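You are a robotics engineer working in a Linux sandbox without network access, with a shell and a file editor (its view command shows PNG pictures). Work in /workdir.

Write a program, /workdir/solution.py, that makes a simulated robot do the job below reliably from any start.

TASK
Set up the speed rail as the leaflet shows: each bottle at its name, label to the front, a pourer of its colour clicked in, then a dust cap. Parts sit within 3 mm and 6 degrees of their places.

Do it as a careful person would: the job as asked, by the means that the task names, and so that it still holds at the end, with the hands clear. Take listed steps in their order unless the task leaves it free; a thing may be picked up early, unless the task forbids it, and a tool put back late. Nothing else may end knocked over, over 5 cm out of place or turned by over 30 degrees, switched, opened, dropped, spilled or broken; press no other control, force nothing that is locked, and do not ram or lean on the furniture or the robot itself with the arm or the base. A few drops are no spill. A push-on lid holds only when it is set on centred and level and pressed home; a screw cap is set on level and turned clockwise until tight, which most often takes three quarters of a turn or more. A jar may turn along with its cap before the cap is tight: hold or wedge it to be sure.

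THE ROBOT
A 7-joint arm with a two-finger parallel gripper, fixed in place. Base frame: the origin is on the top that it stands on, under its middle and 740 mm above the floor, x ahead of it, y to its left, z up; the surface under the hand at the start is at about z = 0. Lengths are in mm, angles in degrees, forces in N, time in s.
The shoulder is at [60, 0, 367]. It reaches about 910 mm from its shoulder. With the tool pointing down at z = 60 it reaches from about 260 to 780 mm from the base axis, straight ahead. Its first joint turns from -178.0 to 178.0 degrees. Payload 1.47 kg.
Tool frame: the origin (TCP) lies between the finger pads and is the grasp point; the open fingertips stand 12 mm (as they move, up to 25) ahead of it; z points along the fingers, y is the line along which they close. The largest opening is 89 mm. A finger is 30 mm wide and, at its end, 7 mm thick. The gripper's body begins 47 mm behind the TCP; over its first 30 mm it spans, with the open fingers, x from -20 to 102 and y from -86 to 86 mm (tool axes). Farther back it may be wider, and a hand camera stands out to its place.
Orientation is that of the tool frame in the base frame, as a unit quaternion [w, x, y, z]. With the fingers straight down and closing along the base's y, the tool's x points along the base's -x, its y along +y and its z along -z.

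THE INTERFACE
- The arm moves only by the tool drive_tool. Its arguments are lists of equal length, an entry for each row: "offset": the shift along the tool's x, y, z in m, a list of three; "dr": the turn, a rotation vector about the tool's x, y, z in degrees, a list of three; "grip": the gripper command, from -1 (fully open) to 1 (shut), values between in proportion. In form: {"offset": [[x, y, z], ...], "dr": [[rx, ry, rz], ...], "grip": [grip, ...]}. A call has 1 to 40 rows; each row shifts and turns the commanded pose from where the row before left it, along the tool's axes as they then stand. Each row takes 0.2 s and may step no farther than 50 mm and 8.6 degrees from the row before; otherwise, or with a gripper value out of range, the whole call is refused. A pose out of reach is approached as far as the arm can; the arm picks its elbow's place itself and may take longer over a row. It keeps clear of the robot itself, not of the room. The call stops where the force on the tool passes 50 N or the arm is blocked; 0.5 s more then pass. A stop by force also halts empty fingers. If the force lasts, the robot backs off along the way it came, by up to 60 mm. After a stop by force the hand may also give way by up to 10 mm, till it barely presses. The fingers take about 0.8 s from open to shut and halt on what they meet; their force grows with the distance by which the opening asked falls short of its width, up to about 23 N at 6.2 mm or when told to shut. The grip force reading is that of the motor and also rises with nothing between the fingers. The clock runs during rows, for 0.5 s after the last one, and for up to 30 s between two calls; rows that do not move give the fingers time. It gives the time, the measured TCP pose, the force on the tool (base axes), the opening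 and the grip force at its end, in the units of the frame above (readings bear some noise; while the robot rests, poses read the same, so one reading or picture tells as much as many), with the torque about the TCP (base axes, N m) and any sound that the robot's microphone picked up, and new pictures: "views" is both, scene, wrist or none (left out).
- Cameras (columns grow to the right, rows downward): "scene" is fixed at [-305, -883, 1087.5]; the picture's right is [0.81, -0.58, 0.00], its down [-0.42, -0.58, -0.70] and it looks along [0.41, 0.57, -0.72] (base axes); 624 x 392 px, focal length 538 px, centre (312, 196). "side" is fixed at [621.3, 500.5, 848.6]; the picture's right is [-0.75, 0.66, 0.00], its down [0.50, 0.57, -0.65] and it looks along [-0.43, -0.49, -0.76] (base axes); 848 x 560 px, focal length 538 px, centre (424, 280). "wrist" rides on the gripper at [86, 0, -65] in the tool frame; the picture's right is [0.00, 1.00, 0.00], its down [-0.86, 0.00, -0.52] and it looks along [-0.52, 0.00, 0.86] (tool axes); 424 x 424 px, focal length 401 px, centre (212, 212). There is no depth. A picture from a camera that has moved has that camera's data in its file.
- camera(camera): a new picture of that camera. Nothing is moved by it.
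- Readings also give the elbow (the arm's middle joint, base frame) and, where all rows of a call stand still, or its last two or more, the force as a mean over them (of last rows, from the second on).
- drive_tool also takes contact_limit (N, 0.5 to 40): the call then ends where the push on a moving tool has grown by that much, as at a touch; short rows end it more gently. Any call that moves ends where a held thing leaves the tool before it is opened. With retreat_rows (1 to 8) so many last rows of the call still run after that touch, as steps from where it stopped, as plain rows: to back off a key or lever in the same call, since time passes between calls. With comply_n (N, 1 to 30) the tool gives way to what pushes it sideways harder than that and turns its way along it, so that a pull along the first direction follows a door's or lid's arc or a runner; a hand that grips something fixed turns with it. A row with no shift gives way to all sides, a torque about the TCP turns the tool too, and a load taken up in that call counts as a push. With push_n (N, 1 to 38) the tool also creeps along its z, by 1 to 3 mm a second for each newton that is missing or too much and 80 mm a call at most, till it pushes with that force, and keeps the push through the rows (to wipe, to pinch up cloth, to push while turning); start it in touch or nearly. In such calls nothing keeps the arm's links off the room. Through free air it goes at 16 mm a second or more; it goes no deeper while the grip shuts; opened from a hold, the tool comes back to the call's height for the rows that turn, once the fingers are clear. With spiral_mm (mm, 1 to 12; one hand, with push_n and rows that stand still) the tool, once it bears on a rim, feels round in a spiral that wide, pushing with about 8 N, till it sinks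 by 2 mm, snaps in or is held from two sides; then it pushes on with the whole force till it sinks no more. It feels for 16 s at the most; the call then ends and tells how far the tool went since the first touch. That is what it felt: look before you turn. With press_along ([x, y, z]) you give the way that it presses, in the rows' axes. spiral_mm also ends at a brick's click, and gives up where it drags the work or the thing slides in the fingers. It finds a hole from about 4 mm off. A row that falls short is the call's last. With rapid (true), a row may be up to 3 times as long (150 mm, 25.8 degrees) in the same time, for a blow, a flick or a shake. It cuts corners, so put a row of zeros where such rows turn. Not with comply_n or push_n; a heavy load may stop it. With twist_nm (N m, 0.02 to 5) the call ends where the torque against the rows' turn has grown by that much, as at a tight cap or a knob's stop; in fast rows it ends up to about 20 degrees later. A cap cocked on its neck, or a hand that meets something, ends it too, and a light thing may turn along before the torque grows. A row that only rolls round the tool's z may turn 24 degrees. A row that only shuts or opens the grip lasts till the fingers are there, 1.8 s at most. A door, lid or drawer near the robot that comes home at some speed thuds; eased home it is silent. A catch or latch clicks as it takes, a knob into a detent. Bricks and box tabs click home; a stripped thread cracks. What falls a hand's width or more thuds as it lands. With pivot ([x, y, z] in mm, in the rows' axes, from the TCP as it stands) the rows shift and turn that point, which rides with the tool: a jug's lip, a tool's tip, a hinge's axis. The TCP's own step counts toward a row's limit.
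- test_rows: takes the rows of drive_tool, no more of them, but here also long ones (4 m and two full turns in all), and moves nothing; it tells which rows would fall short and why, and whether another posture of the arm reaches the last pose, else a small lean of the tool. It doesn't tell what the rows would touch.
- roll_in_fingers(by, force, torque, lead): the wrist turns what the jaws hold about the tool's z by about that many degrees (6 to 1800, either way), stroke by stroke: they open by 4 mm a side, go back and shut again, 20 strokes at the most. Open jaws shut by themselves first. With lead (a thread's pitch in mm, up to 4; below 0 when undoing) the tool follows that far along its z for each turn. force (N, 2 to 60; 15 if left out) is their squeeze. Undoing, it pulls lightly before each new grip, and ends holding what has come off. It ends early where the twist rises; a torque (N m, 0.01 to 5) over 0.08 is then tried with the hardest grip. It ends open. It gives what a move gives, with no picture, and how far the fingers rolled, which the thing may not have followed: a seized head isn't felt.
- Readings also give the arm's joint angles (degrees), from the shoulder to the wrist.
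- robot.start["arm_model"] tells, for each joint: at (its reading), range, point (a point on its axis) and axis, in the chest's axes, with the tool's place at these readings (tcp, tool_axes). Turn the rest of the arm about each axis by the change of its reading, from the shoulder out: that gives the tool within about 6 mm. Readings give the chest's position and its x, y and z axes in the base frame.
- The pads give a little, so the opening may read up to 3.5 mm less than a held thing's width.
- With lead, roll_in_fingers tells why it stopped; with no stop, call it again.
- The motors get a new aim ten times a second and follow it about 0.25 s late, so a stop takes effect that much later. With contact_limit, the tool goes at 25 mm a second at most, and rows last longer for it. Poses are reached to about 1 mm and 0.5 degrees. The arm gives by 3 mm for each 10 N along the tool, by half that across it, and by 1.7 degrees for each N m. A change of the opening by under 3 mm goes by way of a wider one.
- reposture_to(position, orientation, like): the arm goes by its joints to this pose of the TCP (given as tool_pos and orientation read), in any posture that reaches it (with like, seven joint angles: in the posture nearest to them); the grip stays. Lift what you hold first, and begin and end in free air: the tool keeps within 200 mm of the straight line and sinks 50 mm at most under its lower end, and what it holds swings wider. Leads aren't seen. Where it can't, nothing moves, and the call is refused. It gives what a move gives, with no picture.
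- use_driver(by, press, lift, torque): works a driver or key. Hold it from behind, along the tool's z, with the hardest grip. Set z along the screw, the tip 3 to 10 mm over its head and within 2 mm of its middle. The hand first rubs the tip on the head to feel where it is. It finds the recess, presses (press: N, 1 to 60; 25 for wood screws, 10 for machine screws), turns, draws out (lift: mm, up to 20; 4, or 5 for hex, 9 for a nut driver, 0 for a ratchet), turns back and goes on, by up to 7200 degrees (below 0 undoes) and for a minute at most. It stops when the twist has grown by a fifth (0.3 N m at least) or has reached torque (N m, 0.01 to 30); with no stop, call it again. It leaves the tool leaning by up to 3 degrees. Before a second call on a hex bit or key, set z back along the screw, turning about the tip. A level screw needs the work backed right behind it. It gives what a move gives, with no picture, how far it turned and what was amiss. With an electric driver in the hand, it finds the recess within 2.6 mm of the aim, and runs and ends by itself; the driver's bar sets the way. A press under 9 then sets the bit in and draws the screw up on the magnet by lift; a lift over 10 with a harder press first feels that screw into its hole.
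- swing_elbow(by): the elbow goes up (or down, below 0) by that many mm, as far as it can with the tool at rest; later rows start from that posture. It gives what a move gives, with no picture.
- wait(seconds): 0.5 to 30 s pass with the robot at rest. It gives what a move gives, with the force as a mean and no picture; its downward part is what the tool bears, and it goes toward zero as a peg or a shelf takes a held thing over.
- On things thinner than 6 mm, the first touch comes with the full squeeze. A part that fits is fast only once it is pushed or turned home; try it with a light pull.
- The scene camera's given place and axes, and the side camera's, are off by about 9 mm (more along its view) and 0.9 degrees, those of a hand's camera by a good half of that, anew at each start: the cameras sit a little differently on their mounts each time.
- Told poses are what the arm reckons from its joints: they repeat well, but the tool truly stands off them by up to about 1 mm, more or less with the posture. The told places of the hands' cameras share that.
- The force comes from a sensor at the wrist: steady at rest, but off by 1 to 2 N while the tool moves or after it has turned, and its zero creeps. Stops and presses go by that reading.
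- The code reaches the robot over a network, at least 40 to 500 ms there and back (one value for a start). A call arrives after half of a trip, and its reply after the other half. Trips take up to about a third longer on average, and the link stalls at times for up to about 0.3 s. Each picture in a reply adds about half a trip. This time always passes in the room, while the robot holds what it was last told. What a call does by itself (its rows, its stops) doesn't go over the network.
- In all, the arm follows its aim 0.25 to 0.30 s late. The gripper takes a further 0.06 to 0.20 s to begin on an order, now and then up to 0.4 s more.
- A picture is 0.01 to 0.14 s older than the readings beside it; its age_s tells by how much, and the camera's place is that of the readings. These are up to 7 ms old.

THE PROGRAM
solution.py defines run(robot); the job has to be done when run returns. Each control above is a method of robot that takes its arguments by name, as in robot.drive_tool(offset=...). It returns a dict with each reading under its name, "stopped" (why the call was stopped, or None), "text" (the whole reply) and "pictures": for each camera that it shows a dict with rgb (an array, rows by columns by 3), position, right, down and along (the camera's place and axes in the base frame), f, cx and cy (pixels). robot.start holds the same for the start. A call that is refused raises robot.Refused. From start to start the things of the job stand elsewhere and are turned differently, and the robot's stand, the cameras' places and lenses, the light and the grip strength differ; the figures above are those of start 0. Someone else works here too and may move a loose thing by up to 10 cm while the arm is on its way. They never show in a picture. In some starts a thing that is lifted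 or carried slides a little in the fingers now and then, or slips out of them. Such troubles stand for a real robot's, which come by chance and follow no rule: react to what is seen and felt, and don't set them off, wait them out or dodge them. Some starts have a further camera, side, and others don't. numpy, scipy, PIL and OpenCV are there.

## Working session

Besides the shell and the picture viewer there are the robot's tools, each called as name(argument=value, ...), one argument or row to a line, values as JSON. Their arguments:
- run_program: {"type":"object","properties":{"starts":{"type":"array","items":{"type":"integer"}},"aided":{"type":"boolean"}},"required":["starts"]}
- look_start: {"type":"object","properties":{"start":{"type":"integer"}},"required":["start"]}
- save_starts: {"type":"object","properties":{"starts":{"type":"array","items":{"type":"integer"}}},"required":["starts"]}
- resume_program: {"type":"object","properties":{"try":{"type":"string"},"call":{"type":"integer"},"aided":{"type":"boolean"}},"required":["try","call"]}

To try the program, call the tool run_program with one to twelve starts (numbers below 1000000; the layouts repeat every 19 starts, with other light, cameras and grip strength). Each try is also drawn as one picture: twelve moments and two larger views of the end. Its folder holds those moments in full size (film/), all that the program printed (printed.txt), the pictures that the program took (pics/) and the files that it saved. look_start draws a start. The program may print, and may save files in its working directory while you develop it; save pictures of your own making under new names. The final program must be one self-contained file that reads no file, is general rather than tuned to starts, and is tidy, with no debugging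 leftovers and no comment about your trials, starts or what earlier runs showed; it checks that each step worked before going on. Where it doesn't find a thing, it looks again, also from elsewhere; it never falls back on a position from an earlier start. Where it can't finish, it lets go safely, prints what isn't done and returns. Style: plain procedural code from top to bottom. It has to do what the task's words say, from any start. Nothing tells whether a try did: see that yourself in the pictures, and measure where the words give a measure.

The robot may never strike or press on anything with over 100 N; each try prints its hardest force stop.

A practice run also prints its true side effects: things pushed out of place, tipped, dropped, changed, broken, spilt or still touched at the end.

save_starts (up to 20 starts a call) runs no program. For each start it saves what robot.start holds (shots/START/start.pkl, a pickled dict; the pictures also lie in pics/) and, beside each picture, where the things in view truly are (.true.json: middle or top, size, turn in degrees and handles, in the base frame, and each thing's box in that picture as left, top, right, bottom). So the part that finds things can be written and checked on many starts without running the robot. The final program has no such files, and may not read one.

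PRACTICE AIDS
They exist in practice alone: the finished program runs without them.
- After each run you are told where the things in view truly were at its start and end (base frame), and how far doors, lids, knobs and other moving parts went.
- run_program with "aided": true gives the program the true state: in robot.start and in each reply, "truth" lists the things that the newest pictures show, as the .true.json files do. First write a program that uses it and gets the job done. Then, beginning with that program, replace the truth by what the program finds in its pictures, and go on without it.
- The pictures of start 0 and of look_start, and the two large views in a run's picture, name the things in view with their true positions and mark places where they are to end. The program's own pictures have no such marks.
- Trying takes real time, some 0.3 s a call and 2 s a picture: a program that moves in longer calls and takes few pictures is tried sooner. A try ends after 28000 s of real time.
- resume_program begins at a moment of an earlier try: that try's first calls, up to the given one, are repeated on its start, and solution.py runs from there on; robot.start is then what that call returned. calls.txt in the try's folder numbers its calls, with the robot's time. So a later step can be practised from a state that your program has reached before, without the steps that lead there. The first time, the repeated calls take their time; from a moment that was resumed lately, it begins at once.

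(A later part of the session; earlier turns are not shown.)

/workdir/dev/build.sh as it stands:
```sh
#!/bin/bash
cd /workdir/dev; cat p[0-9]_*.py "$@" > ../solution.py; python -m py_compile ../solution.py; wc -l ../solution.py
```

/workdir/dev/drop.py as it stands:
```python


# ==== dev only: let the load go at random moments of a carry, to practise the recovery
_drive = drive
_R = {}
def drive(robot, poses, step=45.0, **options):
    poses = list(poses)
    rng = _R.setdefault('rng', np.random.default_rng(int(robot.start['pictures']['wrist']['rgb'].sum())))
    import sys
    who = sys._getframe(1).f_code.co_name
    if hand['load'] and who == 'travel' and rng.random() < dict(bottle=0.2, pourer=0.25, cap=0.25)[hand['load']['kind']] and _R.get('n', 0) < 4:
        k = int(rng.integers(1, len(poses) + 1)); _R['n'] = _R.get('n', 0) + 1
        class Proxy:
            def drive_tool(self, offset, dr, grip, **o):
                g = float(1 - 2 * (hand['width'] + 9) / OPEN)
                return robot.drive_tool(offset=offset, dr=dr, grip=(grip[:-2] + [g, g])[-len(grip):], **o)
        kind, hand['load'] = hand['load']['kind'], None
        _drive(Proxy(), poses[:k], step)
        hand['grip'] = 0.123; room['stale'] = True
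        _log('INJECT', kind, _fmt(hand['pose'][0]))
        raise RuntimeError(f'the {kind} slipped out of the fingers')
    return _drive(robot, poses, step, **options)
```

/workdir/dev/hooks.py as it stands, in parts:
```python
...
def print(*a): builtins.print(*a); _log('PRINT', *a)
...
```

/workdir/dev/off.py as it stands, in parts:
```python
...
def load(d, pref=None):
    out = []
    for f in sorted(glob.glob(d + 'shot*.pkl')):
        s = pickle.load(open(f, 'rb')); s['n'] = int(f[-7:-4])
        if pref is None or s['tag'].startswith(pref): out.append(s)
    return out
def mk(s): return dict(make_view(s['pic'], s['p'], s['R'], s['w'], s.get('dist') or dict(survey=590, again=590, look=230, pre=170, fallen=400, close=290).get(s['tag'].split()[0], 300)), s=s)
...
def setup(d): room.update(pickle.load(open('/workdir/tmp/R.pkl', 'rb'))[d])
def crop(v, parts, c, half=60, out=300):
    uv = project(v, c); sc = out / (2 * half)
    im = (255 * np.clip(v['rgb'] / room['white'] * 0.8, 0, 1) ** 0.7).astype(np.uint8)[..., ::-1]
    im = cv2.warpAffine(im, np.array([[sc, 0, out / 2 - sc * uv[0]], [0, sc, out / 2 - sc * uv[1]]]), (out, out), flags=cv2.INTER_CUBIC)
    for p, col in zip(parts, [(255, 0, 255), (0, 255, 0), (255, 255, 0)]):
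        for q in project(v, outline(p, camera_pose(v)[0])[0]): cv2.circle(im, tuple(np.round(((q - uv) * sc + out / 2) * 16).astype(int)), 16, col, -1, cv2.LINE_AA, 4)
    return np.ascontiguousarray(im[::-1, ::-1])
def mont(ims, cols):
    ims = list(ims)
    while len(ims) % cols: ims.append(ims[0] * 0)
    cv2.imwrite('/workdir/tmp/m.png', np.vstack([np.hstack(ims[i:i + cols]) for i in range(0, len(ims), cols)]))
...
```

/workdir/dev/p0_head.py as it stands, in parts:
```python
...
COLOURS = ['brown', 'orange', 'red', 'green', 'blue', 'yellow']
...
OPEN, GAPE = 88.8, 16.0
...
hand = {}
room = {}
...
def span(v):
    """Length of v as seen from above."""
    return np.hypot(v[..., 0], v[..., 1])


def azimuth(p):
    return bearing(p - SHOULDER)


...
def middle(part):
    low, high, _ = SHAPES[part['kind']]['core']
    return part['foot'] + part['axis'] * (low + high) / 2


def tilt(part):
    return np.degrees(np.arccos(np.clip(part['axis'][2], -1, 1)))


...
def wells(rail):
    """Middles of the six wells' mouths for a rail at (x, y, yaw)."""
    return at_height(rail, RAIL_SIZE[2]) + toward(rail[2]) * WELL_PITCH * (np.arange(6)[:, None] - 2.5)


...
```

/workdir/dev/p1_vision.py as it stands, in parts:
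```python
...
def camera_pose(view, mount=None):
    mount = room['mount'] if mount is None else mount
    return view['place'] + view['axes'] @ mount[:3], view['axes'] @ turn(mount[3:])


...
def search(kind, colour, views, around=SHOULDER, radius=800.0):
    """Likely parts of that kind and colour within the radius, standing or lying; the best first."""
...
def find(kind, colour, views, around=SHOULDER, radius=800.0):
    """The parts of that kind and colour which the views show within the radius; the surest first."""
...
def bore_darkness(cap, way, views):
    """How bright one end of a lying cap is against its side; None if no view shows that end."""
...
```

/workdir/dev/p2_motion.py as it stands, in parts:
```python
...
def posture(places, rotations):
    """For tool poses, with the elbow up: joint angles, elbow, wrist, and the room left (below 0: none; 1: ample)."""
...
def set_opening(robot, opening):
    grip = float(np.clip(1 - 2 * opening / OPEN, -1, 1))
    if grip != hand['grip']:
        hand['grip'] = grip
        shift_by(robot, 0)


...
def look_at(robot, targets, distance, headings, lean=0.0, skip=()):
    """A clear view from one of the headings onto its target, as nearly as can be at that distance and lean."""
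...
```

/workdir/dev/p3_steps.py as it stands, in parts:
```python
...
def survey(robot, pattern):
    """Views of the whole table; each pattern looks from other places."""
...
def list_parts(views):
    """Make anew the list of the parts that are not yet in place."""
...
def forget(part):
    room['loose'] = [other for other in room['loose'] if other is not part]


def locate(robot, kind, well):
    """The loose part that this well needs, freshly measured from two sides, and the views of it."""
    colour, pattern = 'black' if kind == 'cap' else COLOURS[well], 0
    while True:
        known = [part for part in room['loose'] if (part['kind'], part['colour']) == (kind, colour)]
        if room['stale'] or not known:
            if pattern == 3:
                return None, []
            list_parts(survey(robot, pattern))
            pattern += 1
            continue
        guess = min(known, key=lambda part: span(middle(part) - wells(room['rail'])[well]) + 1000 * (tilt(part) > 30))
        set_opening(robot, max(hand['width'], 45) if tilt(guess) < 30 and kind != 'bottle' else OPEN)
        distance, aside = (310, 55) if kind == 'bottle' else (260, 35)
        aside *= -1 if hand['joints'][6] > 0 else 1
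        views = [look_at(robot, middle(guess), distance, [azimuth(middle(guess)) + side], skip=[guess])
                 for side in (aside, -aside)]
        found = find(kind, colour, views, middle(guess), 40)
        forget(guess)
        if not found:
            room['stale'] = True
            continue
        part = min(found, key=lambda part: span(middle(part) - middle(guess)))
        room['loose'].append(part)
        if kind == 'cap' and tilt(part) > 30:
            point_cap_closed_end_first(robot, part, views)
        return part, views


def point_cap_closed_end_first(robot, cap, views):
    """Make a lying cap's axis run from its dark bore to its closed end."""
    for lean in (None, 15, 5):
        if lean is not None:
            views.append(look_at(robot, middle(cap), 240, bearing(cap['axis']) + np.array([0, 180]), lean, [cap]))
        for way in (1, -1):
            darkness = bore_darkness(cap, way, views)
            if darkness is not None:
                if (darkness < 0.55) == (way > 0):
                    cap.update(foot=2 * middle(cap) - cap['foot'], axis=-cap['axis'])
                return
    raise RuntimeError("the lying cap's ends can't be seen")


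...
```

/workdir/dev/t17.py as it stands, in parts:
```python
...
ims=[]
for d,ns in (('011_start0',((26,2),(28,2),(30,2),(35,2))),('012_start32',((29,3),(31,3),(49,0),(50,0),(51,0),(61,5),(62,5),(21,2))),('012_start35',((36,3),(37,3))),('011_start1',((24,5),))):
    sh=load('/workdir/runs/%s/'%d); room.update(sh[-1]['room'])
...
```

View /workdir/tmp/m.png

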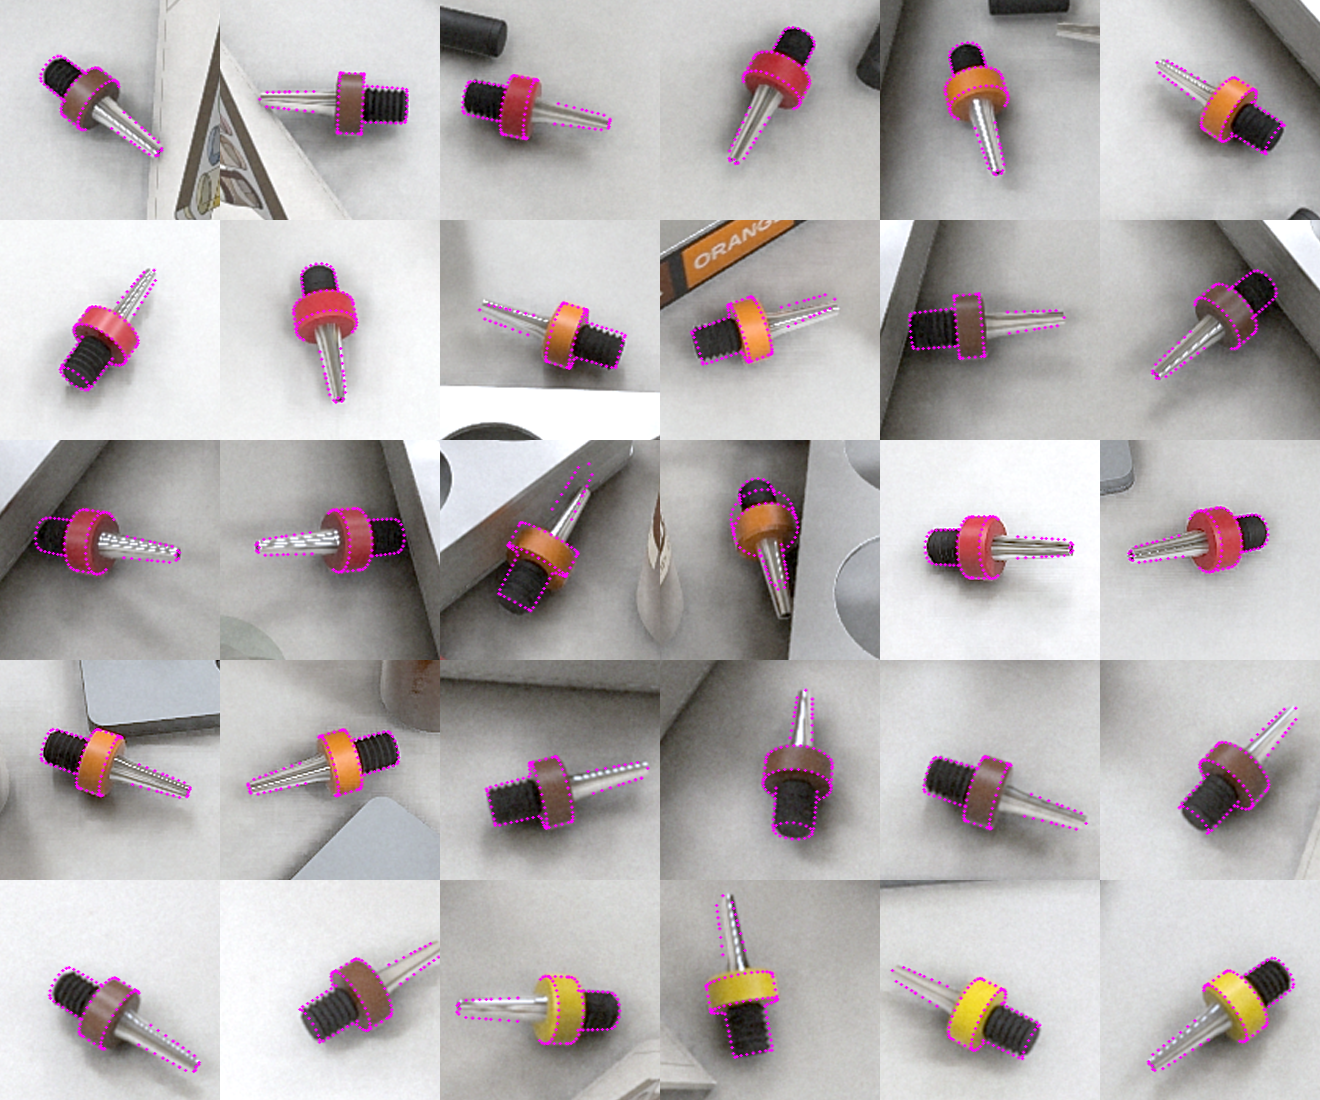

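```bash
cd /workdir/dev; python - <<'E'
s=open('p3_steps.py').read()
a=s.index('def locate'); b=s.index('def point_cap')
s=s[:a]+'''def locate(robot, kind, well):
    """The loose part that this well needs, freshly measured from two sides, and the views of it."""
    colour, patterns = 'black' if kind == 'cap' else COLOURS[well], [0, 1, 2]
    for _ in range(14):
        known = [part for part in room['loose'] if (part['kind'], part['colour']) == (kind, colour)]
        if patterns and (room['stale'] or not known):
            list_parts(survey(robot, patterns.pop(0)))
            continue
        if not known:
            break
        guess = min(known, key=lambda part: span(middle(part) - wells(room['rail'])[well]) + 1000 * (tilt(part) > 30))
        spot, standing = middle(guess), tilt(guess) < 30
        set_opening(robot, max(hand['width'], 45) if standing and kind != 'bottle' else OPEN)
        distance, aside = (310, 55) if kind == 'bottle' else (260, 35)
        aside *= -1 if hand['joints'][6] > 0 else 1
        views = [look_at(robot, spot, distance, [azimuth(spot) + side], skip=[guess]) for side in (aside, -aside)]
        forget(guess)
        found = [part for part in find(kind, colour, views, spot, 30 if standing else 130)
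                 if all(span(middle(part) - middle(other)) > 15 for other in known if other is not guess)]
        part = min(found, key=lambda part: span(middle(part) - spot), default=None)
        if part:
            room['loose'].append(part)
        if part and span(middle(part) - spot) < (12 if standing else 30):
            if kind == 'cap' and tilt(part) > 30:
                point_cap_closed_end_first(robot, part, views)
            return part, views
        room['stale'] = standing or not part
    return None, []


'''+s[b:]
open('p3_steps.py','w').write(s)
E
./build.sh hooks.py drop.py
```

```text
1344 ../solution.py
```

run_program(
  starts=[19,41,42,44,45,47],
  aided=true,
)

```text
start 19: the program ran to its end; ended at 1309 s after 658 calls; force stops 0; side effects: none; picture: runs/014_start19/film.png
truly, at the start (base frame, mm): speed rail middle [253.0, -99.0, 21.0], turned -88.0 degrees; cola syrup bottle middle [287.0, 180.0, 78.0], turned -76.0 degrees; dust cap middle [246.0, -575.0, 33.0], turned 161.0 degrees; orange syrup bottle middle [69.0, -249.0, 78.0], turned -124.0 degrees; dust cap middle [279.0, 296.0, 33.0], turned -170.0 degrees; berry syrup bottle middle [422.0, 179.0, 78.0], turned -112.0 degrees; dust cap middle [325.0, 289.0, 33.0], turned -79.0 degrees; lime syrup bottle middle [288.0, -379.0, 78.0], turned -60.0 degrees; dust cap middle [291.0, -550.0, 33.0], turned -82.0 degrees; tonic syrup bottle middle [385.0, -367.0, 78.0], turned -89.0 degrees; dust cap middle [350.0, -542.0, 33.0], turned -82.0 degrees; lemon syrup bottle middle [120.0, 336.0, 24.0], turned 175.0 degrees; dust cap middle [384.0, 300.0, 33.0], turned -79.0 degrees; brown pourer middle [224.0, -505.0, 37.0], turned -172.0 degrees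; orange pourer middle [374.0, 352.0, 37.0], turned -169.0 degrees; red pourer middle [256.0, 329.0, 37.0], turned -169.0 degrees
truly, at the end (base frame, mm): speed rail middle [253.0, -99.0, 21.0], turned -88.0 degrees; cola syrup bottle middle [245.0, 81.0, 84.0], turned -82.0 degrees; dust cap middle [262.0, -279.0, 195.0], turned -142.0 degrees; orange syrup bottle middle [248.0, 8.0, 84.0], turned -87.0 degrees; dust cap middle [249.0, 8.0, 195.0], turned 170.0 degrees; berry syrup bottle middle [251.0, -62.0, 84.0], turned -86.0 degrees; dust cap middle [252.0, -62.0, 195.0], turned -125.0 degrees; lime syrup bottle middle [255.0, -135.0, 84.0], turned -87.0 degrees; dust cap middle [255.0, -135.0, 195.0], turned 28.0 degrees; tonic syrup bottle middle [257.0, -207.0, 84.0], turned -88.0 degrees; dust cap middle [257.0, -208.0, 195.0], turned -56.0 degrees; lemon syrup bottle middle [262.0, -279.0, 84.0], turned -88.0 degrees; dust cap middle [246.0, 81.0, 195.0], turned -119.0 degrees; brown pourer middle [245.0, 81.0, 175.0], turned -121.0 degrees; orange pourer middle [248.0, 8.0, 175.0], turned 115.0 degrees; red pourer middle [251.0, -62.0, 175.0], turned 80.0 degrees
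lemon bottle: the bottle slipped out of the fingers
lemon bottle: the arm did not get to its goal
lemon bottle: the bottle slipped out of the fingers
cola pourer: the pourer slipped out of the fingers
lime pourer: the pourer slipped out of the fingers
The speed rail is set up.

start 41: the program ran to its end; ended at 1062 s after 636 calls; force stops 0; side effects: none; picture: runs/014_start41/film.png
truly, at the start (base frame, mm): speed rail middle [252.0, 103.0, 21.0], turned -102.0 degrees; cola syrup bottle middle [287.0, 380.0, 78.0], turned -76.0 degrees; dust cap middle [227.0, -326.0, 33.0], turned 66.0 degrees; orange syrup bottle middle [172.0, -177.0, 78.0], turned -101.0 degrees; dust cap middle [237.0, 519.0, 33.0], turned -109.0 degrees; berry syrup bottle middle [386.0, 354.0, 78.0], turned -92.0 degrees; dust cap middle [294.0, 500.0, 33.0], turned -109.0 degrees; lime syrup bottle middle [267.0, -182.0, 78.0], turned -61.0 degrees; dust cap middle [266.0, -346.0, 33.0], turned -116.0 degrees; tonic syrup bottle middle [352.0, -173.0, 78.0], turned -115.0 degrees; dust cap middle [303.0, -379.0, 33.0], turned -153.0 degrees; lemon syrup bottle middle [88.0, 393.0, 78.0], turned -117.0 degrees; dust cap middle [350.0, 480.0, 33.0], turned -109.0 degrees; brown pourer middle [235.0, -273.0, 37.0], turned 154.0 degrees; orange pourer middle [368.0, 530.0, 37.0], turned 161.0 degrees; red pourer middle [255.0, 570.0, 37.0], turned 161.0 degrees
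truly, at the end (base frame, mm): speed rail middle [252.0, 103.0, 21.0], turned -102.0 degrees; cola syrup bottle middle [290.0, 278.0, 84.0], turned -103.0 degrees; dust cap middle [229.0, -3.0, 195.0], turned 114.0 degrees; orange syrup bottle middle [275.0, 209.0, 84.0], turned -102.0 degrees; dust cap middle [291.0, 278.0, 195.0], turned 166.0 degrees; berry syrup bottle middle [260.0, 137.0, 84.0], turned -103.0 degrees; dust cap middle [275.0, 209.0, 195.0], turned 172.0 degrees; lime syrup bottle middle [243.0, 67.0, 84.0], turned -103.0 degrees; dust cap middle [213.0, -75.0, 195.0], turned -73.0 degrees; tonic syrup bottle middle [228.0, -3.0, 84.0], turned -103.0 degrees; dust cap middle [303.0, -379.0, 33.0], turned -153.0 degrees; lemon syrup bottle middle [213.0, -75.0, 84.0], turned -103.0 degrees; dust cap middle [244.0, 67.0, 195.0], turned 172.0 degrees; brown pourer middle [290.0, 278.0, 175.0], turned 129.0 degrees; orange pourer middle [275.0, 209.0, 175.0], turned 52.0 degrees; red pourer middle [309.0, 102.0, 14.0], turned 170.0 degrees
lime bottle: the bottle slipped out of the fingers
lime pourer: the pourer slipped out of the fingers
berry pourer: the pourer slipped out of the fingers
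berry pourer: the hand can't get at the lying pourer
berry pourer: the hand can't get at the lying pourer
berry pourer: the hand can't get at the lying pourer
berry pourer: the hand can't get at the lying pourer
berry pourer: the hand can't get at the lying pourer
berry pourer: the hand can't get at the lying pourer
berry pourer: the hand can't get at the lying pourer
berry pourer: the hand can't get at the lying pourer
cola pourer: the pourer slipped out of the fingers
lemon cap: the cap slipped out of the fingers
Not done: berry pourer, berry cap

start 42: the program ran to its end; ended at 1552 s after 781 calls; force stops 0; side effects: sr dust on the floor; picture: runs/014_start42/film.png
truly, at the start (base frame, mm): speed rail middle [293.0, 48.0, 21.0], turned -84.0 degrees; cola syrup bottle middle [287.0, 330.0, 78.0], turned -76.0 degrees; dust cap middle [243.0, -414.0, 33.0], turned -123.0 degrees; orange syrup bottle middle [113.0, -199.0, 78.0], turned -127.0 degrees; dust cap middle [200.0, 468.0, 33.0], turned -115.0 degrees; berry syrup bottle middle [448.0, 335.0, 78.0], turned -95.0 degrees; dust cap middle [255.0, 428.0, 33.0], turned 17.0 degrees; lime syrup bottle middle [287.0, -230.0, 78.0], turned -59.0 degrees; dust cap middle [318.0, -389.0, 33.0], turned -84.0 degrees; tonic syrup bottle middle [427.0, -228.0, 78.0], turned -93.0 degrees; dust cap middle [395.0, -398.0, 33.0], turned -46.0 degrees; lemon syrup bottle middle [77.0, 280.0, 78.0], turned -120.0 degrees; dust cap middle [308.0, 417.0, 33.0], turned -115.0 degrees; brown pourer middle [253.0, -343.0, 37.0], turned -174.0 degrees; orange pourer middle [331.0, 465.0, 37.0], turned 155.0 degrees; red pourer middle [222.0, 516.0, 37.0], turned 155.0 degrees
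truly, at the end (base frame, mm): speed rail middle [293.0, 48.0, 21.0], turned -84.0 degrees; cola syrup bottle middle [274.0, 228.0, 84.0], turned -85.0 degrees; dust cap middle [311.0, -130.0, 195.0], turned -51.0 degrees; orange syrup bottle middle [282.0, 155.0, 84.0], turned -83.0 degrees; dust cap middle [283.0, 155.0, 195.0], turned 179.0 degrees; berry syrup bottle middle [289.0, 84.0, 84.0], turned -85.0 degrees; dust cap middle [289.0, 85.0, 195.0], turned -43.0 degrees; lime syrup bottle middle [298.0, 13.0, 84.0], turned -83.0 degrees; dust cap middle [-581.0, 389.0, -731.0], turned -126.0 degrees; tonic syrup bottle middle [306.0, -60.0, 84.0], turned -84.0 degrees; dust cap middle [305.0, -61.0, 195.0], turned 8.0 degrees; lemon syrup bottle middle [312.0, -129.0, 84.0], turned -85.0 degrees; dust cap middle [299.0, 12.0, 195.0], turned -170.0 degrees; brown pourer middle [274.0, 228.0, 175.0], turned -109.0 degrees; orange pourer middle [282.0, 155.0, 175.0], turned 113.0 degrees; red pourer middle [289.0, 84.0, 175.0], turned -137.0 degrees
tonic bottle: the bottle slipped out of the fingers
tonic bottle: the bottle slipped out of the fingers
tonic bottle: the fingers did not close on the bottle
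tonic bottle: the fingers did not close on the bottle
tonic bottle: the fingers did not close on the bottle
berry pourer: the pourer slipped out of the fingers
berry pourer: the hand met something on its way down to the pourer
lime cap: the cap slipped out of the fingers
cola cap: the cap does not go in
No cap for cola is to be seen.
Not done: cola cap

start 44: the program ran to its end; ended at 851 s after 981 calls; force stops 0; side effects: none; picture: runs/014_start44/film.png
truly, at the start (base frame, mm): speed rail middle [254.0, -2.0, 21.0], turned -77.0 degrees; cola syrup bottle middle [287.0, 280.0, 78.0], turned -76.0 degrees; dust cap middle [203.0, -441.0, 33.0], turned -79.0 degrees; orange syrup bottle middle [97.0, -180.0, 78.0], turned -82.0 degrees; dust cap middle [168.0, 390.0, 33.0], turned -85.0 degrees; berry syrup bottle middle [438.0, 293.0, 78.0], turned -90.0 degrees; dust cap middle [228.0, 395.0, 33.0], turned -85.0 degrees; lime syrup bottle middle [271.0, -280.0, 78.0], turned -63.0 degrees; dust cap middle [261.0, -429.0, 33.0], turned -79.0 degrees; tonic syrup bottle middle [375.0, -279.0, 78.0], turned -117.0 degrees; dust cap middle [320.0, -417.0, 33.0], turned -79.0 degrees; lemon syrup bottle middle [117.0, 275.0, 78.0], turned -103.0 degrees; dust cap middle [288.0, 400.0, 33.0], turned -85.0 degrees; brown pourer middle [192.0, -389.0, 37.0], turned -169.0 degrees; orange pourer middle [283.0, 453.0, 37.0], turned -175.0 degrees; red pourer middle [163.0, 443.0, 37.0], turned -175.0 degrees
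truly, at the end (base frame, mm): speed rail middle [254.0, -2.0, 21.0], turned -77.0 degrees; cola syrup bottle middle [287.0, 280.0, 78.0], turned -76.0 degrees; dust cap middle [203.0, -441.0, 33.0], turned -79.0 degrees; orange syrup bottle middle [231.0, 105.0, 84.0], turned -72.0 degrees; dust cap middle [168.0, 390.0, 33.0], turned -85.0 degrees; berry syrup bottle middle [246.0, 33.0, 84.0], turned -78.0 degrees; dust cap middle [228.0, 395.0, 33.0], turned -85.0 degrees; lime syrup bottle middle [271.0, -280.0, 78.0], turned -63.0 degrees; dust cap middle [261.0, -429.0, 33.0], turned -79.0 degrees; tonic syrup bottle middle [375.0, -279.0, 78.0], turned -117.0 degrees; dust cap middle [320.0, -417.0, 33.0], turned -79.0 degrees; lemon syrup bottle middle [117.0, 275.0, 78.0], turned -103.0 degrees; dust cap middle [288.0, 400.0, 33.0], turned -85.0 degrees; brown pourer middle [192.0, -389.0, 37.0], turned -169.0 degrees; orange pourer middle [283.0, 453.0, 37.0], turned -175.0 degrees; red pourer middle [163.0, 443.0, 37.0], turned -175.0 degrees
: the arm did not get to its goal
orange bottle: the arm did not get to its goal
orange bottle: the arm did not get to its goal
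orange bottle: the arm did not get to its goal
orange bottle: the arm did not get to its goal
lime bottle: the arm did not get to its goal
lime bottle: the arm did not get to its goal
lime bottle: the arm did not get to its goal
lime bottle: the arm did not get to its goal
lime bottle: the arm did not get to its goal
lime bottle: the arm did not get to its goal
lime bottle: the arm did not get to its goal
lime bottle: the arm did not get to its goal
lime bottle: the arm did not get to its goal
cola bottle: the arm did not get to its goal
cola bottle: the arm did not get to its goal
cola bottle: the arm did not get to its goal
cola bottle: the arm did not get to its goal
cola bottle: the arm did not get to its goal
cola bottle: the arm did not get to its goal
cola bottle: the arm did not get to its goal
cola bottle: the arm did not get to its goal
cola bottle: the arm did not get to its goal
tonic bottle: the arm did not get to its goal
tonic bottle: the arm did not get to its goal
tonic bottle: the arm did not get to its goal
tonic bottle: the arm did not get to its goal
tonic bottle: the arm did not get to its goal
tonic bottle: the arm did not get to its goal
tonic bottle: the arm did not get to its goal
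tonic bottle: the arm did not get to its goal
tonic bottle: the arm did not get to its goal
lemon bottle: the arm did not get to its goal
lemon bottle: the arm did not get to its goal
lemon bottle: the arm did not get to its goal
lemon bottle: the arm did not get to its goal
lemon bottle: the arm did not get to its goal
lemon bottle: the arm did not get to its goal
lemon bottle: the arm did not get to its goal
lemon bottle: the arm did not get to its goal
lemon bottle: the arm did not get to its goal
berry pourer: the arm did not get to its goal
berry pourer: the arm did not get to its goal
berry pourer: the arm did not get to its goal
berry pourer: the arm did not get to its goal
berry pourer: the arm did not get to its goal
berry pourer: the arm did not get to its goal
berry pourer: the arm did not get to its goal
berry pourer: the arm did not get to its goal
berry pourer: the arm did not get to its goal
Not done: orange bottle, lime bottle, cola bottle, tonic bottle, lemon bottle, berry pourer, orange pourer, lime pourer, cola pourer, tonic pourer, lemon pourer, berry cap, orange cap, lime cap, cola cap, tonic cap, lemon cap

start 45: the program ran to its end; ended at 1411 s after 770 calls; force stops 0; side effects: sr dust on the floor; picture: runs/014_start45/film.png
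truly, at the start (base frame, mm): speed rail middle [275.0, 0.0, 21.0], turned -86.0 degrees; cola syrup bottle middle [377.0, 186.0, 78.0], turned -87.0 degrees; dust cap middle [249.0, -428.0, 33.0], turned -102.0 degrees; orange syrup bottle middle [127.0, -187.0, 78.0], turned -85.0 degrees; dust cap middle [178.0, 358.0, 33.0], turned 101.0 degrees; berry syrup bottle middle [290.0, 282.0, 78.0], turned -70.0 degrees; dust cap middle [239.0, 366.0, 33.0], turned -92.0 degrees; lime syrup bottle middle [154.0, -278.0, 78.0], turned -48.0 degrees; dust cap middle [307.0, -441.0, 33.0], turned -102.0 degrees; tonic syrup bottle middle [447.0, -264.0, 78.0], turned -91.0 degrees; dust cap middle [366.0, -454.0, 33.0], turned -102.0 degrees; lemon syrup bottle middle [103.0, 258.0, 78.0], turned -146.0 degrees; dust cap middle [299.0, 364.0, 33.0], turned -92.0 degrees; brown pourer middle [260.0, -376.0, 37.0], turned 168.0 degrees; orange pourer middle [300.0, 417.0, 37.0], turned 178.0 degrees; red pourer middle [180.0, 420.0, 37.0], turned 178.0 degrees
truly, at the end (base frame, mm): speed rail middle [275.0, 0.0, 21.0], turned -86.0 degrees; cola syrup bottle middle [261.0, 179.0, 84.0], turned -86.0 degrees; dust cap middle [277.0, -36.0, 195.0], turned -32.0 degrees; orange syrup bottle middle [266.0, 109.0, 84.0], turned -84.0 degrees; dust cap middle [632.0, 899.0, -731.0], turned 176.0 degrees; berry syrup bottle middle [270.0, 35.0, 84.0], turned -86.0 degrees; dust cap middle [262.0, 179.0, 195.0], turned 164.0 degrees; lime syrup bottle middle [277.0, -36.0, 84.0], turned -85.0 degrees; dust cap middle [266.0, 108.0, 195.0], turned -37.0 degrees; tonic syrup bottle middle [282.0, -107.0, 84.0], turned -86.0 degrees; dust cap middle [281.0, -108.0, 195.0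], turned -45.0 degrees; lemon syrup bottle middle [287.0, -181.0, 84.0], turned -86.0 degrees; dust cap middle [269.0, 36.0, 195.0], turned -141.0 degrees; brown pourer middle [261.0, 179.0, 175.0], turned -121.0 degrees; orange pourer middle [266.0, 109.0, 175.0], turned 123.0 degrees; red pourer middle [270.0, 35.0, 175.0], turned -121.0 degrees
lemon bottle: the bottle slipped out of the fingers
lemon bottle: the bottle is no longer where it was
lemon bottle: the bottle slipped out of the fingers
berry pourer: the pourer slipped out of the fingers
berry pourer: the pourer is no longer where it was
lemon pourer: the pourer slipped out of the fingers
cola cap: the cap does not go in
No cap for lemon is to be seen.
Not done: lemon cap

start 47: the program ran to its end; ended at 1053 s after 571 calls; force stops 0; side effects: none; picture: runs/014_start47/film.png
truly, at the start (base frame, mm): speed rail middle [266.0, -3.0, 21.0], turned -93.0 degrees; cola syrup bottle middle [292.0, 286.0, 78.0], turned -75.0 degrees; dust cap middle [199.0, -441.0, 33.0], turned -82.0 degrees; orange syrup bottle middle [106.0, -257.0, 78.0], turned -122.0 degrees; dust cap middle [144.0, 381.0, 33.0], turned 146.0 degrees; berry syrup bottle middle [387.0, 268.0, 78.0], turned -86.0 degrees; dust cap middle [211.0, 392.0, 33.0], turned -97.0 degrees; lime syrup bottle middle [287.0, -280.0, 78.0], turned -59.0 degrees; dust cap middle [253.0, -435.0, 33.0], turned -102.0 degrees; tonic syrup bottle middle [437.0, -263.0, 78.0], turned -113.0 degrees; dust cap middle [290.0, -462.0, 33.0], turned 61.0 degrees; lemon syrup bottle middle [136.0, 248.0, 78.0], turned -152.0 degrees; dust cap middle [273.0, 381.0, 33.0], turned 25.0 degrees; brown pourer middle [206.0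, -370.0, 37.0], turned 168.0 degrees; orange pourer middle [261.0, 431.0, 37.0], turned 172.0 degrees; red pourer middle [142.0, 447.0, 37.0], turned 172.0 degrees
truly, at the end (base frame, mm): speed rail middle [266.0, -3.0, 21.0], turned -93.0 degrees; cola syrup bottle middle [277.0, 177.0, 84.0], turned -94.0 degrees; dust cap middle [258.0, -111.0, 195.0], turned -13.0 degrees; orange syrup bottle middle [273.0, 105.0, 84.0], turned -93.0 degrees; dust cap middle [256.0, -183.0, 195.0], turned 65.0 degrees; berry syrup bottle middle [269.0, 33.0, 84.0], turned -93.0 degrees; dust cap middle [273.0, 105.0, 195.0], turned -167.0 degrees; lime syrup bottle middle [263.0, -40.0, 84.0], turned -92.0 degrees; dust cap middle [263.0, -40.0, 195.0], turned -40.0 degrees; tonic syrup bottle middle [259.0, -111.0, 84.0], turned -92.0 degrees; dust cap middle [277.0, 177.0, 195.0], turned -40.0 degrees; lemon syrup bottle middle [255.0, -183.0, 84.0], turned -93.0 degrees; dust cap middle [269.0, 33.0, 195.0], turned -38.0 degrees; brown pourer middle [277.0, 177.0, 175.0], turned -128.0 degrees; orange pourer middle [273.0, 105.0, 175.0], turned 98.0 degrees; red pourer middle [269.0, 33.0, 175.0], turned 133.0 degrees
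lime pourer: the pourer slipped out of the fingers
lime pourer: the pourer is no longer where it was
tonic pourer: the pourer slipped out of the fingers
tonic pourer: the pourer slipped out of the fingers
The speed rail is set up.
```

```bash
cd /workdir; grep -v "parts\|refine" runs/014_start44/log.txt | sed -n 8,26p | cut -c1-220; for n in 42 45; do echo; L=runs/014_start$n/log.txt; k=$(grep -n "fit_part \[, cap, 0" $L | cut -d: -f1); sed -n "$k,$((k+24))p" $L | cut -c1-170; done
```

```text
   97 c43 > survey [, 0]
  111 c57   CROSS False [[-40.8, -41.3, -0.7, 130.7, -0.9, 62.7, 0.8], [186.5, -347.7, 520.0], h-70/l-28, [-40.8, -41.3, -0.7, 130.7, -0.9, 62.7, 0.8]]
  144 c66 locate [, bottle, 2] -> [red bottle [437.1, 295.5, -0.3] t0 b0 s0.92/0.91, [v25, v26]]
  144 c66 read_label [, red bottle [437.1, 295.5, -0.3] t0 b0 s0.92/0.91, [v25, v26]] -> True
  144 c66 plan_transfer [red bottle [437.1, 295.5, -0.3] t0 b0 s0.92/0.91, 2, 180.2] -> [[[437.1, 295.5, 158.7], h0/l18], 26.5, 13.2]
  167 c78   ! [246.1, 33.0, 165.6] off 6.3 [17, -24, -7, 168, -4, 53, 1] [0.0, 0.2, -3.0] w 26.5 stopped in row 17: the force on the tool changed by as much as was ask  
  167 c78 lower_to [, -5, 6] -> True
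  170 c80 let_go [] -> red bottle [245.7, 33.3, 6.2] t0 b-15 s0.86/0.90
  173 c82 read_label [, red bottle [245.5, 32.8, 6.0] t0 b0 s0.75/0.86, []] -> True
  173 c82 > fit_part [, bottle, 1]
  184 c89 locate [, bottle, 1] -> [orange bottle [97.1, -179.5, 0.1] t0 b0 s0.77/0.84, [v30, v31]]
  184 c89 read_label [, orange bottle [97.1, -179.5, 0.1] t0 b0 s0.77/0.84, [v30, v31]] -> True
  184 c89 plan_transfer [orange bottle [97.1, -179.5, 0.1] t0 b0 s0.77/0.84, 1, 188.3] -> [[[97.1, -179.5, 159.1], h-34/l18], 26.5, -28.8]
  207 c101   ! [228.9, 102.8, 182.6] off 17.0 [-63, -112, 71, 161, 73, 134, -18] [0.1, 0.1, -4.2] w 25.7   
  219 c102   ! [228.8, 102.9, 179.7] off 2.9 [-63, -115, 71, 161, 74, 137, -18] [0.1, 0.0, -4.3] w 25.7   REACH
  221 c103   ! [228.8, 102.9, 179.7] off 14.6 [-63, -115, 71, 161, 74, 137, -18] [0.1, -0.1, -4.0] w 25.7   
  221 c103 lower_to [, -5, 6] -> False
  230 c109   ! [229.8, 102.6, 184.1] off 17.9 [-62, -108, 71, 161, 72, 131, -17] [0.2, 0.0, -4.3] w 25.7   
  232 c110   ! [233.1, 102.6, 178.4] off 6.6 [-53, -84, 71, 163, 67, 107, -9] [-0.1, 0.2, -4.5] w 25.7 stopped in row 3: the arm was blocked (forearm on the robot's body); t  

 1326 c665 > fit_part [, cap, 0]
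 1337 c672 locate [, cap, 0] -> [black cap [406.6, -44.8, 10.8] t92 b151 s0.54/0.94, [v171, v172]]
 1337 c672 plan_transfer [black cap [406.6, -44.8, 10.8] t92 b151 s0.54/0.94, 0, None] -> None
 1337 c672 plan_rearranging [black cap [406.6, -44.8, 10.8] t92 b151 s0.54/0.94] -> [[[387.7, -34.6, 31.0], h-29/l12], 18.5, 0.0, False]
 1343 c675   refine pick_up [v173] black cap [406.7, -44.4, 10.8] t92 b151 s0.66/0.99 moved [0.1, 0.4, 0.0]
 1350 c678 > set_down [, False]
 1360 c680   ! [479.4, -304.9, 30.9] off 7.6 [-25, 42, -7, 111, -12, 31, -60] [0.1, -0.1, 0.2] w 18.9 stopped in row 16: the force on the tool changed by as much as was a
 1364 c682 let_go [] -> black cap [495.4, -291.6, 10.9] t92 b-140 s0.61/0.95
 1371 c686   ! [497.0, -352.4, 166.5] off 2.8 [-19, 30, -21, 105, 15, 46, 22] [0.0, 0.0, 0.1] w 88.8   
 1371 c687 locate [, cap, 0] -> [black cap [496.6, -292.5, 10.1] t92 b-141 s0.69/0.97, [v174, v175]]
 1371 c687 plan_transfer [black cap [496.6, -292.5, 10.1] t92 b-141 s0.69/0.97, 0, None] -> [[[474.9, -309.8, 31.7], h39/l-36], 18.5, 6.2]
 1378 c690   refine pick_up [v176] black cap [496.6, -294.0, 10.1] t92 b-141 s0.76/0.95 moved [0.1, -1.6, 0.0]
 1392 c694   ! [293.0, 229.1, 274.9] off 3.4 [-11, 25, 46, 111, 9, 100, 30] [-0.5, 0.2, -0.4] w 18.9   
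 1394 c696   refine hover [v177] black cap [271.9, 227.7, 220.2] t4 b2 s0.00/1.00 moved [-2.0, -0.4, 0.1]
 1394 c696   refine hover [v177] brown pourer [274.7, 228.1, 142.0] t0 b0 s0.78/0.96 moved [0.6, 0.4, 0.0]
 1399 c699   ! [296.6, 231.1, 237.8] off 37.4 [-10, 26, 44, 114, 7, 92, 30] [0.0, -0.2, 1.0] w 18.9 stopped in row 4: the force on the tool changed by as much as was aske
 1416 c700   ! [292.0, 233.8, 238.1] off 5.3 [-9, 25, 44, 115, 8, 92, 29] [0.7, -0.7, 6.4] w 18.9   
 1418 c701   ! [291.3, 233.4, 237.7] off 36.4 [-9, 24, 44, 115, 8, 91, 29] [0.2, 0.3, 0.3] w 18.9 stopped in row 2: the force on the tool changed by as much as was aske  
 1418 c701 lower_to [, -2, 3] -> False
 1420 c704   refine hover [v178] black cap [273.7, 227.7, 221.1] t0 b18 s0.00/0.93 moved [-0.4, -0.1, 0.3]
 1420 c704   refine hover [v178] brown pourer [274.5, 226.3, 142.0] t0 b0 s0.79/0.95 moved [-0.2, -1.8, 0.0]
 1424 c707   ! [296.2, 228.5, 238.0] off 37.6 [-9, 24, 43, 115, 8, 91, 28] [-0.5, -0.3, 1.1] w 18.9 stopped in row 4: the force on the tool changed by as much as was aske
 1442 c708   ! [291.1, 231.0, 238.3] off 5.7 [-8, 23, 42, 116, 8, 91, 28] [0.7, -0.7, 7.3] w 18.9   
 1443 c709   ! [290.9, 231.0, 237.9] off 36.7 [-8, 23, 42, 116, 8, 91, 28] [-0.2, 0.1, -0.2] w 18.9 stopped in row 2: the force on the tool changed by as much as was aske
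 1443 c709 lower_to [, -2, 3] -> False

 1148 c615 > fit_part [, cap, 0]
 1159 c622 locate [, cap, 0] -> [black cap [271.5, 312.4, 10.6] t92 b169 s0.74/0.99, [v159, v160]]
 1159 c622 plan_transfer [black cap [271.5, 312.4, 10.6] t92 b169 s0.74/0.99, 0, None] -> [[[248.1, 316.9, 32.1], h-11/l-27], 18.5, 4.2]
 1164 c625   refine pick_up [v161] black cap [271.9, 312.6, 10.6] t92 b169 s0.78/0.92 moved [0.4, 0.2, 0.0]
 1176 c631   refine hover [v162] black cap [262.7, 179.9, 219.5] t1 b-171 s0.00/0.73 moved [0.4, 0.3, -0.4]
 1176 c631   refine hover [v162] brown pourer [258.7, 179.5, 142.1] t0 b0 s0.86/0.90 moved [-3.1, -0.5, 0.1]
 1180 c634   ! [281.3, 181.1, 232.1] off 37.1 [49, 29, -28, 112, 24, 109, 3] [0.5, -0.1, 1.1] w 18.7 stopped in row 4: the force on the tool changed by as much as was ask
 1197 c635   ! [279.5, 176.9, 232.0] off 4.6 [47, 28, -27, 113, 23, 109, 3] [0.4, 1.1, 7.1] w 18.7   
 1198 c636   ! [278.9, 176.1, 231.7] off 36.9 [47, 28, -27, 113, 23, 109, 3] [0.0, -0.1, 0.1] w 18.7 stopped in row 2: the force on the tool changed by as much as was ask
 1198 c636 lower_to [, -2, 3] -> False
 1200 c639   refine hover [v163] black cap [256.5, 179.3, 222.0] t1 b-176 s0.00/0.78 moved [-1.2, 0.0, 1.5]
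 1200 c639   refine hover [v163] brown pourer [258.9, 179.4, 142.1] t0 b0 s0.87/0.88 moved [0.2, -0.1, 0.1]
 1204 c642   ! [283.5, 180.9, 230.5] off 37.7 [46, 30, -26, 111, 24, 110, 3] [0.2, 0.1, 1.2] w 18.7 stopped in row 4: the force on the tool changed by as much as was aske
 1221 c643   ! [280.9, 176.4, 230.6] off 5.2 [45, 29, -25, 112, 23, 110, 3] [0.3, 1.0, 6.1] w 18.7   
 1222 c644   ! [280.8, 176.3, 230.2] off 37.5 [45, 29, -25, 112, 23, 110, 3] [0.0, 0.0, -0.4] w 18.7 stopped in row 2: the force on the tool changed by as much as was ask
 1222 c644 lower_to [, -2, 3] -> False
 1224 c647   refine hover [v164] black cap [258.7, 179.0, 221.1] t0 b-170 s0.00/0.82 moved [-0.0, 0.1, 0.4]
 1224 c647   refine hover [v164] brown pourer [258.6, 179.7, 142.2] t0 b0 s0.77/0.86 moved [-0.3, 0.3, 0.0]
 1228 c650   ! [282.1, 180.6, 229.9] off 38.3 [44, 30, -24, 111, 23, 110, 3] [-0.3, 0.1, 0.6] w 18.7 stopped in row 4: the force on the tool changed by as much as was ask
 1246 c651   ! [278.2, 183.3, 230.0] off 4.7 [43, 29, -22, 112, 23, 110, 4] [0.9, -0.8, 6.5] w 18.7   
 1247 c652   ! [278.0, 182.9, 229.6] off 37.5 [43, 29, -22, 112, 23, 109, 4] [0.0, -0.2, -0.1] w 18.7 stopped in row 2: the force on the tool changed by as much as was as
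 1247 c652 lower_to [, -2, 3] -> False
 1248 c653 PRINT cola cap: the cap does not go in
 1250 c654 > set_down [, True]
 1254 c655   ! [276.5, 183.0, 228.4] off 125.3 [42, 29, -21, 112, 23, 109, 5] [0.0, -0.1, -0.3] w 18.5 stopped in row 17: the force on the tool changed by as much as was 
```

```bash
cd /workdir; python dev/shots.py 014_start42 5 0.66 171 172 174 175 177; cp tmp/m.png tmp/a.png; python dev/shots.py 014_start45 5 0.66 159 160 161 162 163; python -c "
import cv2,numpy as np
cv2.imwrite('tmp/m.png',np.vstack([cv2.imread('tmp/%s.png'%k) for k in 'am']))"; cd dev; cat > t20.py <<'E'
from off import *
for d,n in (('014_start42',171),('014_start42',174),('014_start45',159)):
    sh=load('/workdir/runs/%s/'%d); room.update(sh[-1]['room']); V=[mk(x) for x in sh[n-1:n+1]]; eye, A = camera_pose(V[0]); c = eye - A[:, 2] * (eye[2] - 12) / A[2, 2]
    p=find('cap','black',V,c,40)[0]; print([[bore_darkness(p,w,[v]) for v in V] for w in (1,-1)])
sh=load('/workdir/runs/014_start44/')
for s in sh[29:36]: print(s['n'],s['tag'],s['p'],s['q'],posture(s['p'][None],s['R'][None])[0])
E
python t20.py; python - <<'E'
import pickle,glob
s=pickle.load(open(sorted(glob.glob('/workdir/shots/*/start.pkl'))[0],'rb')); print(s['arm_model']); print(s.keys())
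E
```

```text
[[None, None], [None, np.float32(0.5124603)]]
[[np.float32(0.4023117), None], [None, None]]
[[None, None], [None, np.float32(0.42421192)]]
30 look_at [  46.7 -233.2  260. ] [-91.1 -47.1  -2.1 166.   -1.8  61.2  41.4] [[-93.22 -47.22  -0.   166.07  -0.06  61.24  39.89]]
31 look_at [ 165.9 -208.3  259.8] [-83.  -50.   20.  165.9  17.   63.1 -54.3] [[-62.86 -47.62  -0.   166.38  -0.25  60.97 -39.42]]
32 pick_up [  97.2 -179.2  211.5] [-92.3 -42.6  28.2 168.7   8.1  65.  -43.8] [[-66.98 -38.38  -0.   168.61 -10.74  65.44 -27.44]]
33 hover [229.  103.1 215. ] [-58.8 -93.9  64.1 160.1  62.2 119.9 -13.4] [[ 17.82 -37.96  -0.   168.16  14.45  63.39  38.45]]
34 hover [229.4 103.4 220. ] [-62.5 -99.9  62.9 159.3  62.6 126.  -16.8] [[ 17.54 -39.09  -0.   167.93  14.56  64.39  38.25]]
{'at': [-42.74, 4.4, -3.34, 116.16, 0.31, 59.44, 133.78], 'range': [[-175.0, 175.0], [-116.0, 118.0], [-175.0, 175.0], [-3.0, 181.0], [-175.0, 175.0], [-95.0, 178.0], [-175.0, 175.0]], 'point': [[60.0, 0.0, 0.0], [60.0, 0.0, 0.0], [76.5, -15.3, 292.2], [112.8, -53.0, 288.2], [344.4, -294.1, 180.8], [344.4, -294.1, 180.8], [397.1, -348.9, 83.8]], 'axis': [[0.0, 0.0, 1.0], [0.6786, 0.7345, 0.0], [0.0563, -0.0521, 0.9971], [0.7201, 0.6938, -0.0045], [0.5959, -0.6218, -0.5083], [0.722, 0.6919, 0.0002], [0.0002, 0.0, -1.0]], 'slides': [False, False, False, False, False, False, False], 'tcp': [397.1, -348.9, -66.0], 'tool_axes': [[-1.0, 0.0001, -0.0002], [0.0001, 1.0, 0.0], [0.0002, 0.0, -1.0]]}
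dict_keys(['stopped', 'text', 'clock', 'tool_pos', 'orientation', 'contact_force', 'moment', 'grip_width', 'grip_force', 'joint angles', 'elbow', 'chest position', 'chest axes', 'pictures', 'arm_model'])
```

View /workdir/tmp/m.png

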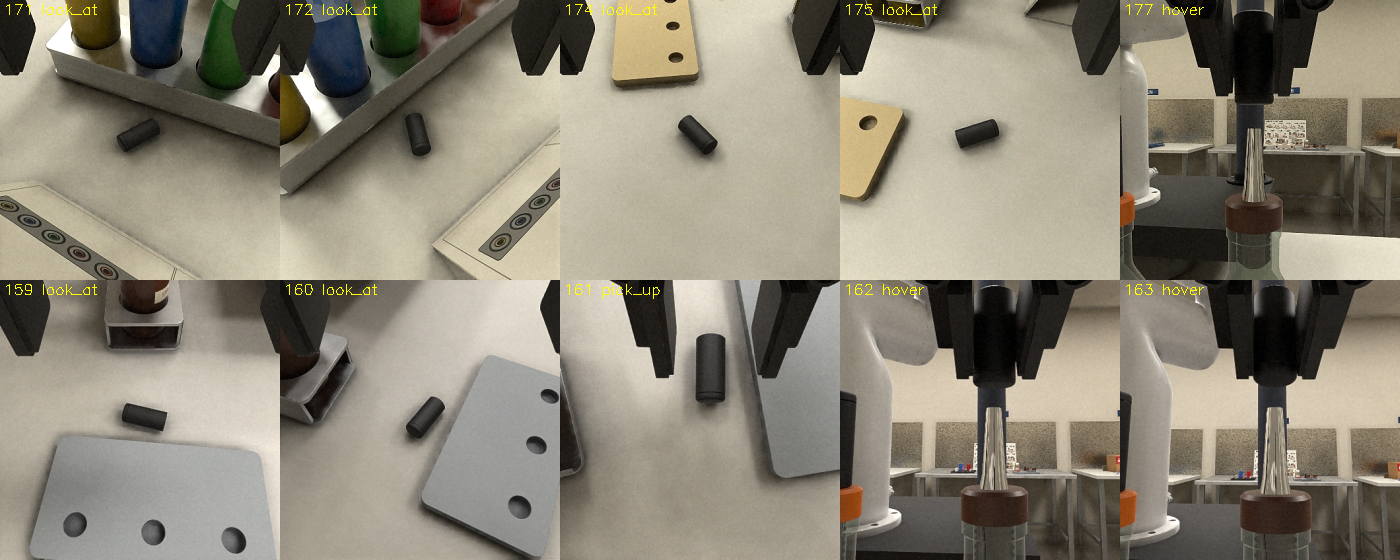

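```bash
cd /workdir/dev; cat > t20.py <<'E'
from off import *
C=[]
for d in DROPS:
    setup(d); sh = load(d)
    for i, s in enumerate(sh):
        if s['tag'].startswith('fallen') and sh[i + 1]['tag'].startswith('close') and 'cap' in s['tag']: C.append((dict(room),sh[i+1:i+3]))
for d,ns in (('014_start42',(171,174)),('014_start45',(159,)),('011_start0',(147,))):
    sh=load('/workdir/runs/%s/'%d)
    for n in ns: C.append((sh[-1]['room'],sh[n-1:n+1]))
for d in ('012_start30','014_start41'):
    import re
    sh=load('/workdir/runs/%s/'%d)
    for l in open('/workdir/runs/%s/log.txt'%d):
        m=re.search(r'locate .*black cap.* t[89]\d .*\[v(\d+)',l)
        if m: n=int(m[1]); C.append((sh[-1]['room'],sh[n-1:n+1]))
out=[]
for R,S in C:
    room.update(R); V=[mk(x) for x in S]; eye, A = camera_pose(V[0]); c = eye - A[:, 2] * (eye[2] - 12) / A[2, 2]
    F=find('cap','black',V,c,40)
    if F and tilt(F[0])>30: out.append((dict(room),S,F[0]))
pickle.dump(out,open('/workdir/tmp/caps.pkl','wb'))
ims=[]
for k,(R,S,p) in enumerate(out):
    room.update(R)
    for s in S:
        v=mk(s); dk=[bore_darkness(p,w,[v]) for w in (1,-1)]; dk=[x for x in dk if x]
        if not dk: continue
        v['rgb']=v['rgb']*2.5; im=crop(v,[],middle(p),40,190); cv2.putText(im,'%d %.2f'%(k,dk[0]),(3,14),0,.5,(0,0,255)); ims.append(im)
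mont(ims,7)
E
python t20.py
```

```text
(no output)
```

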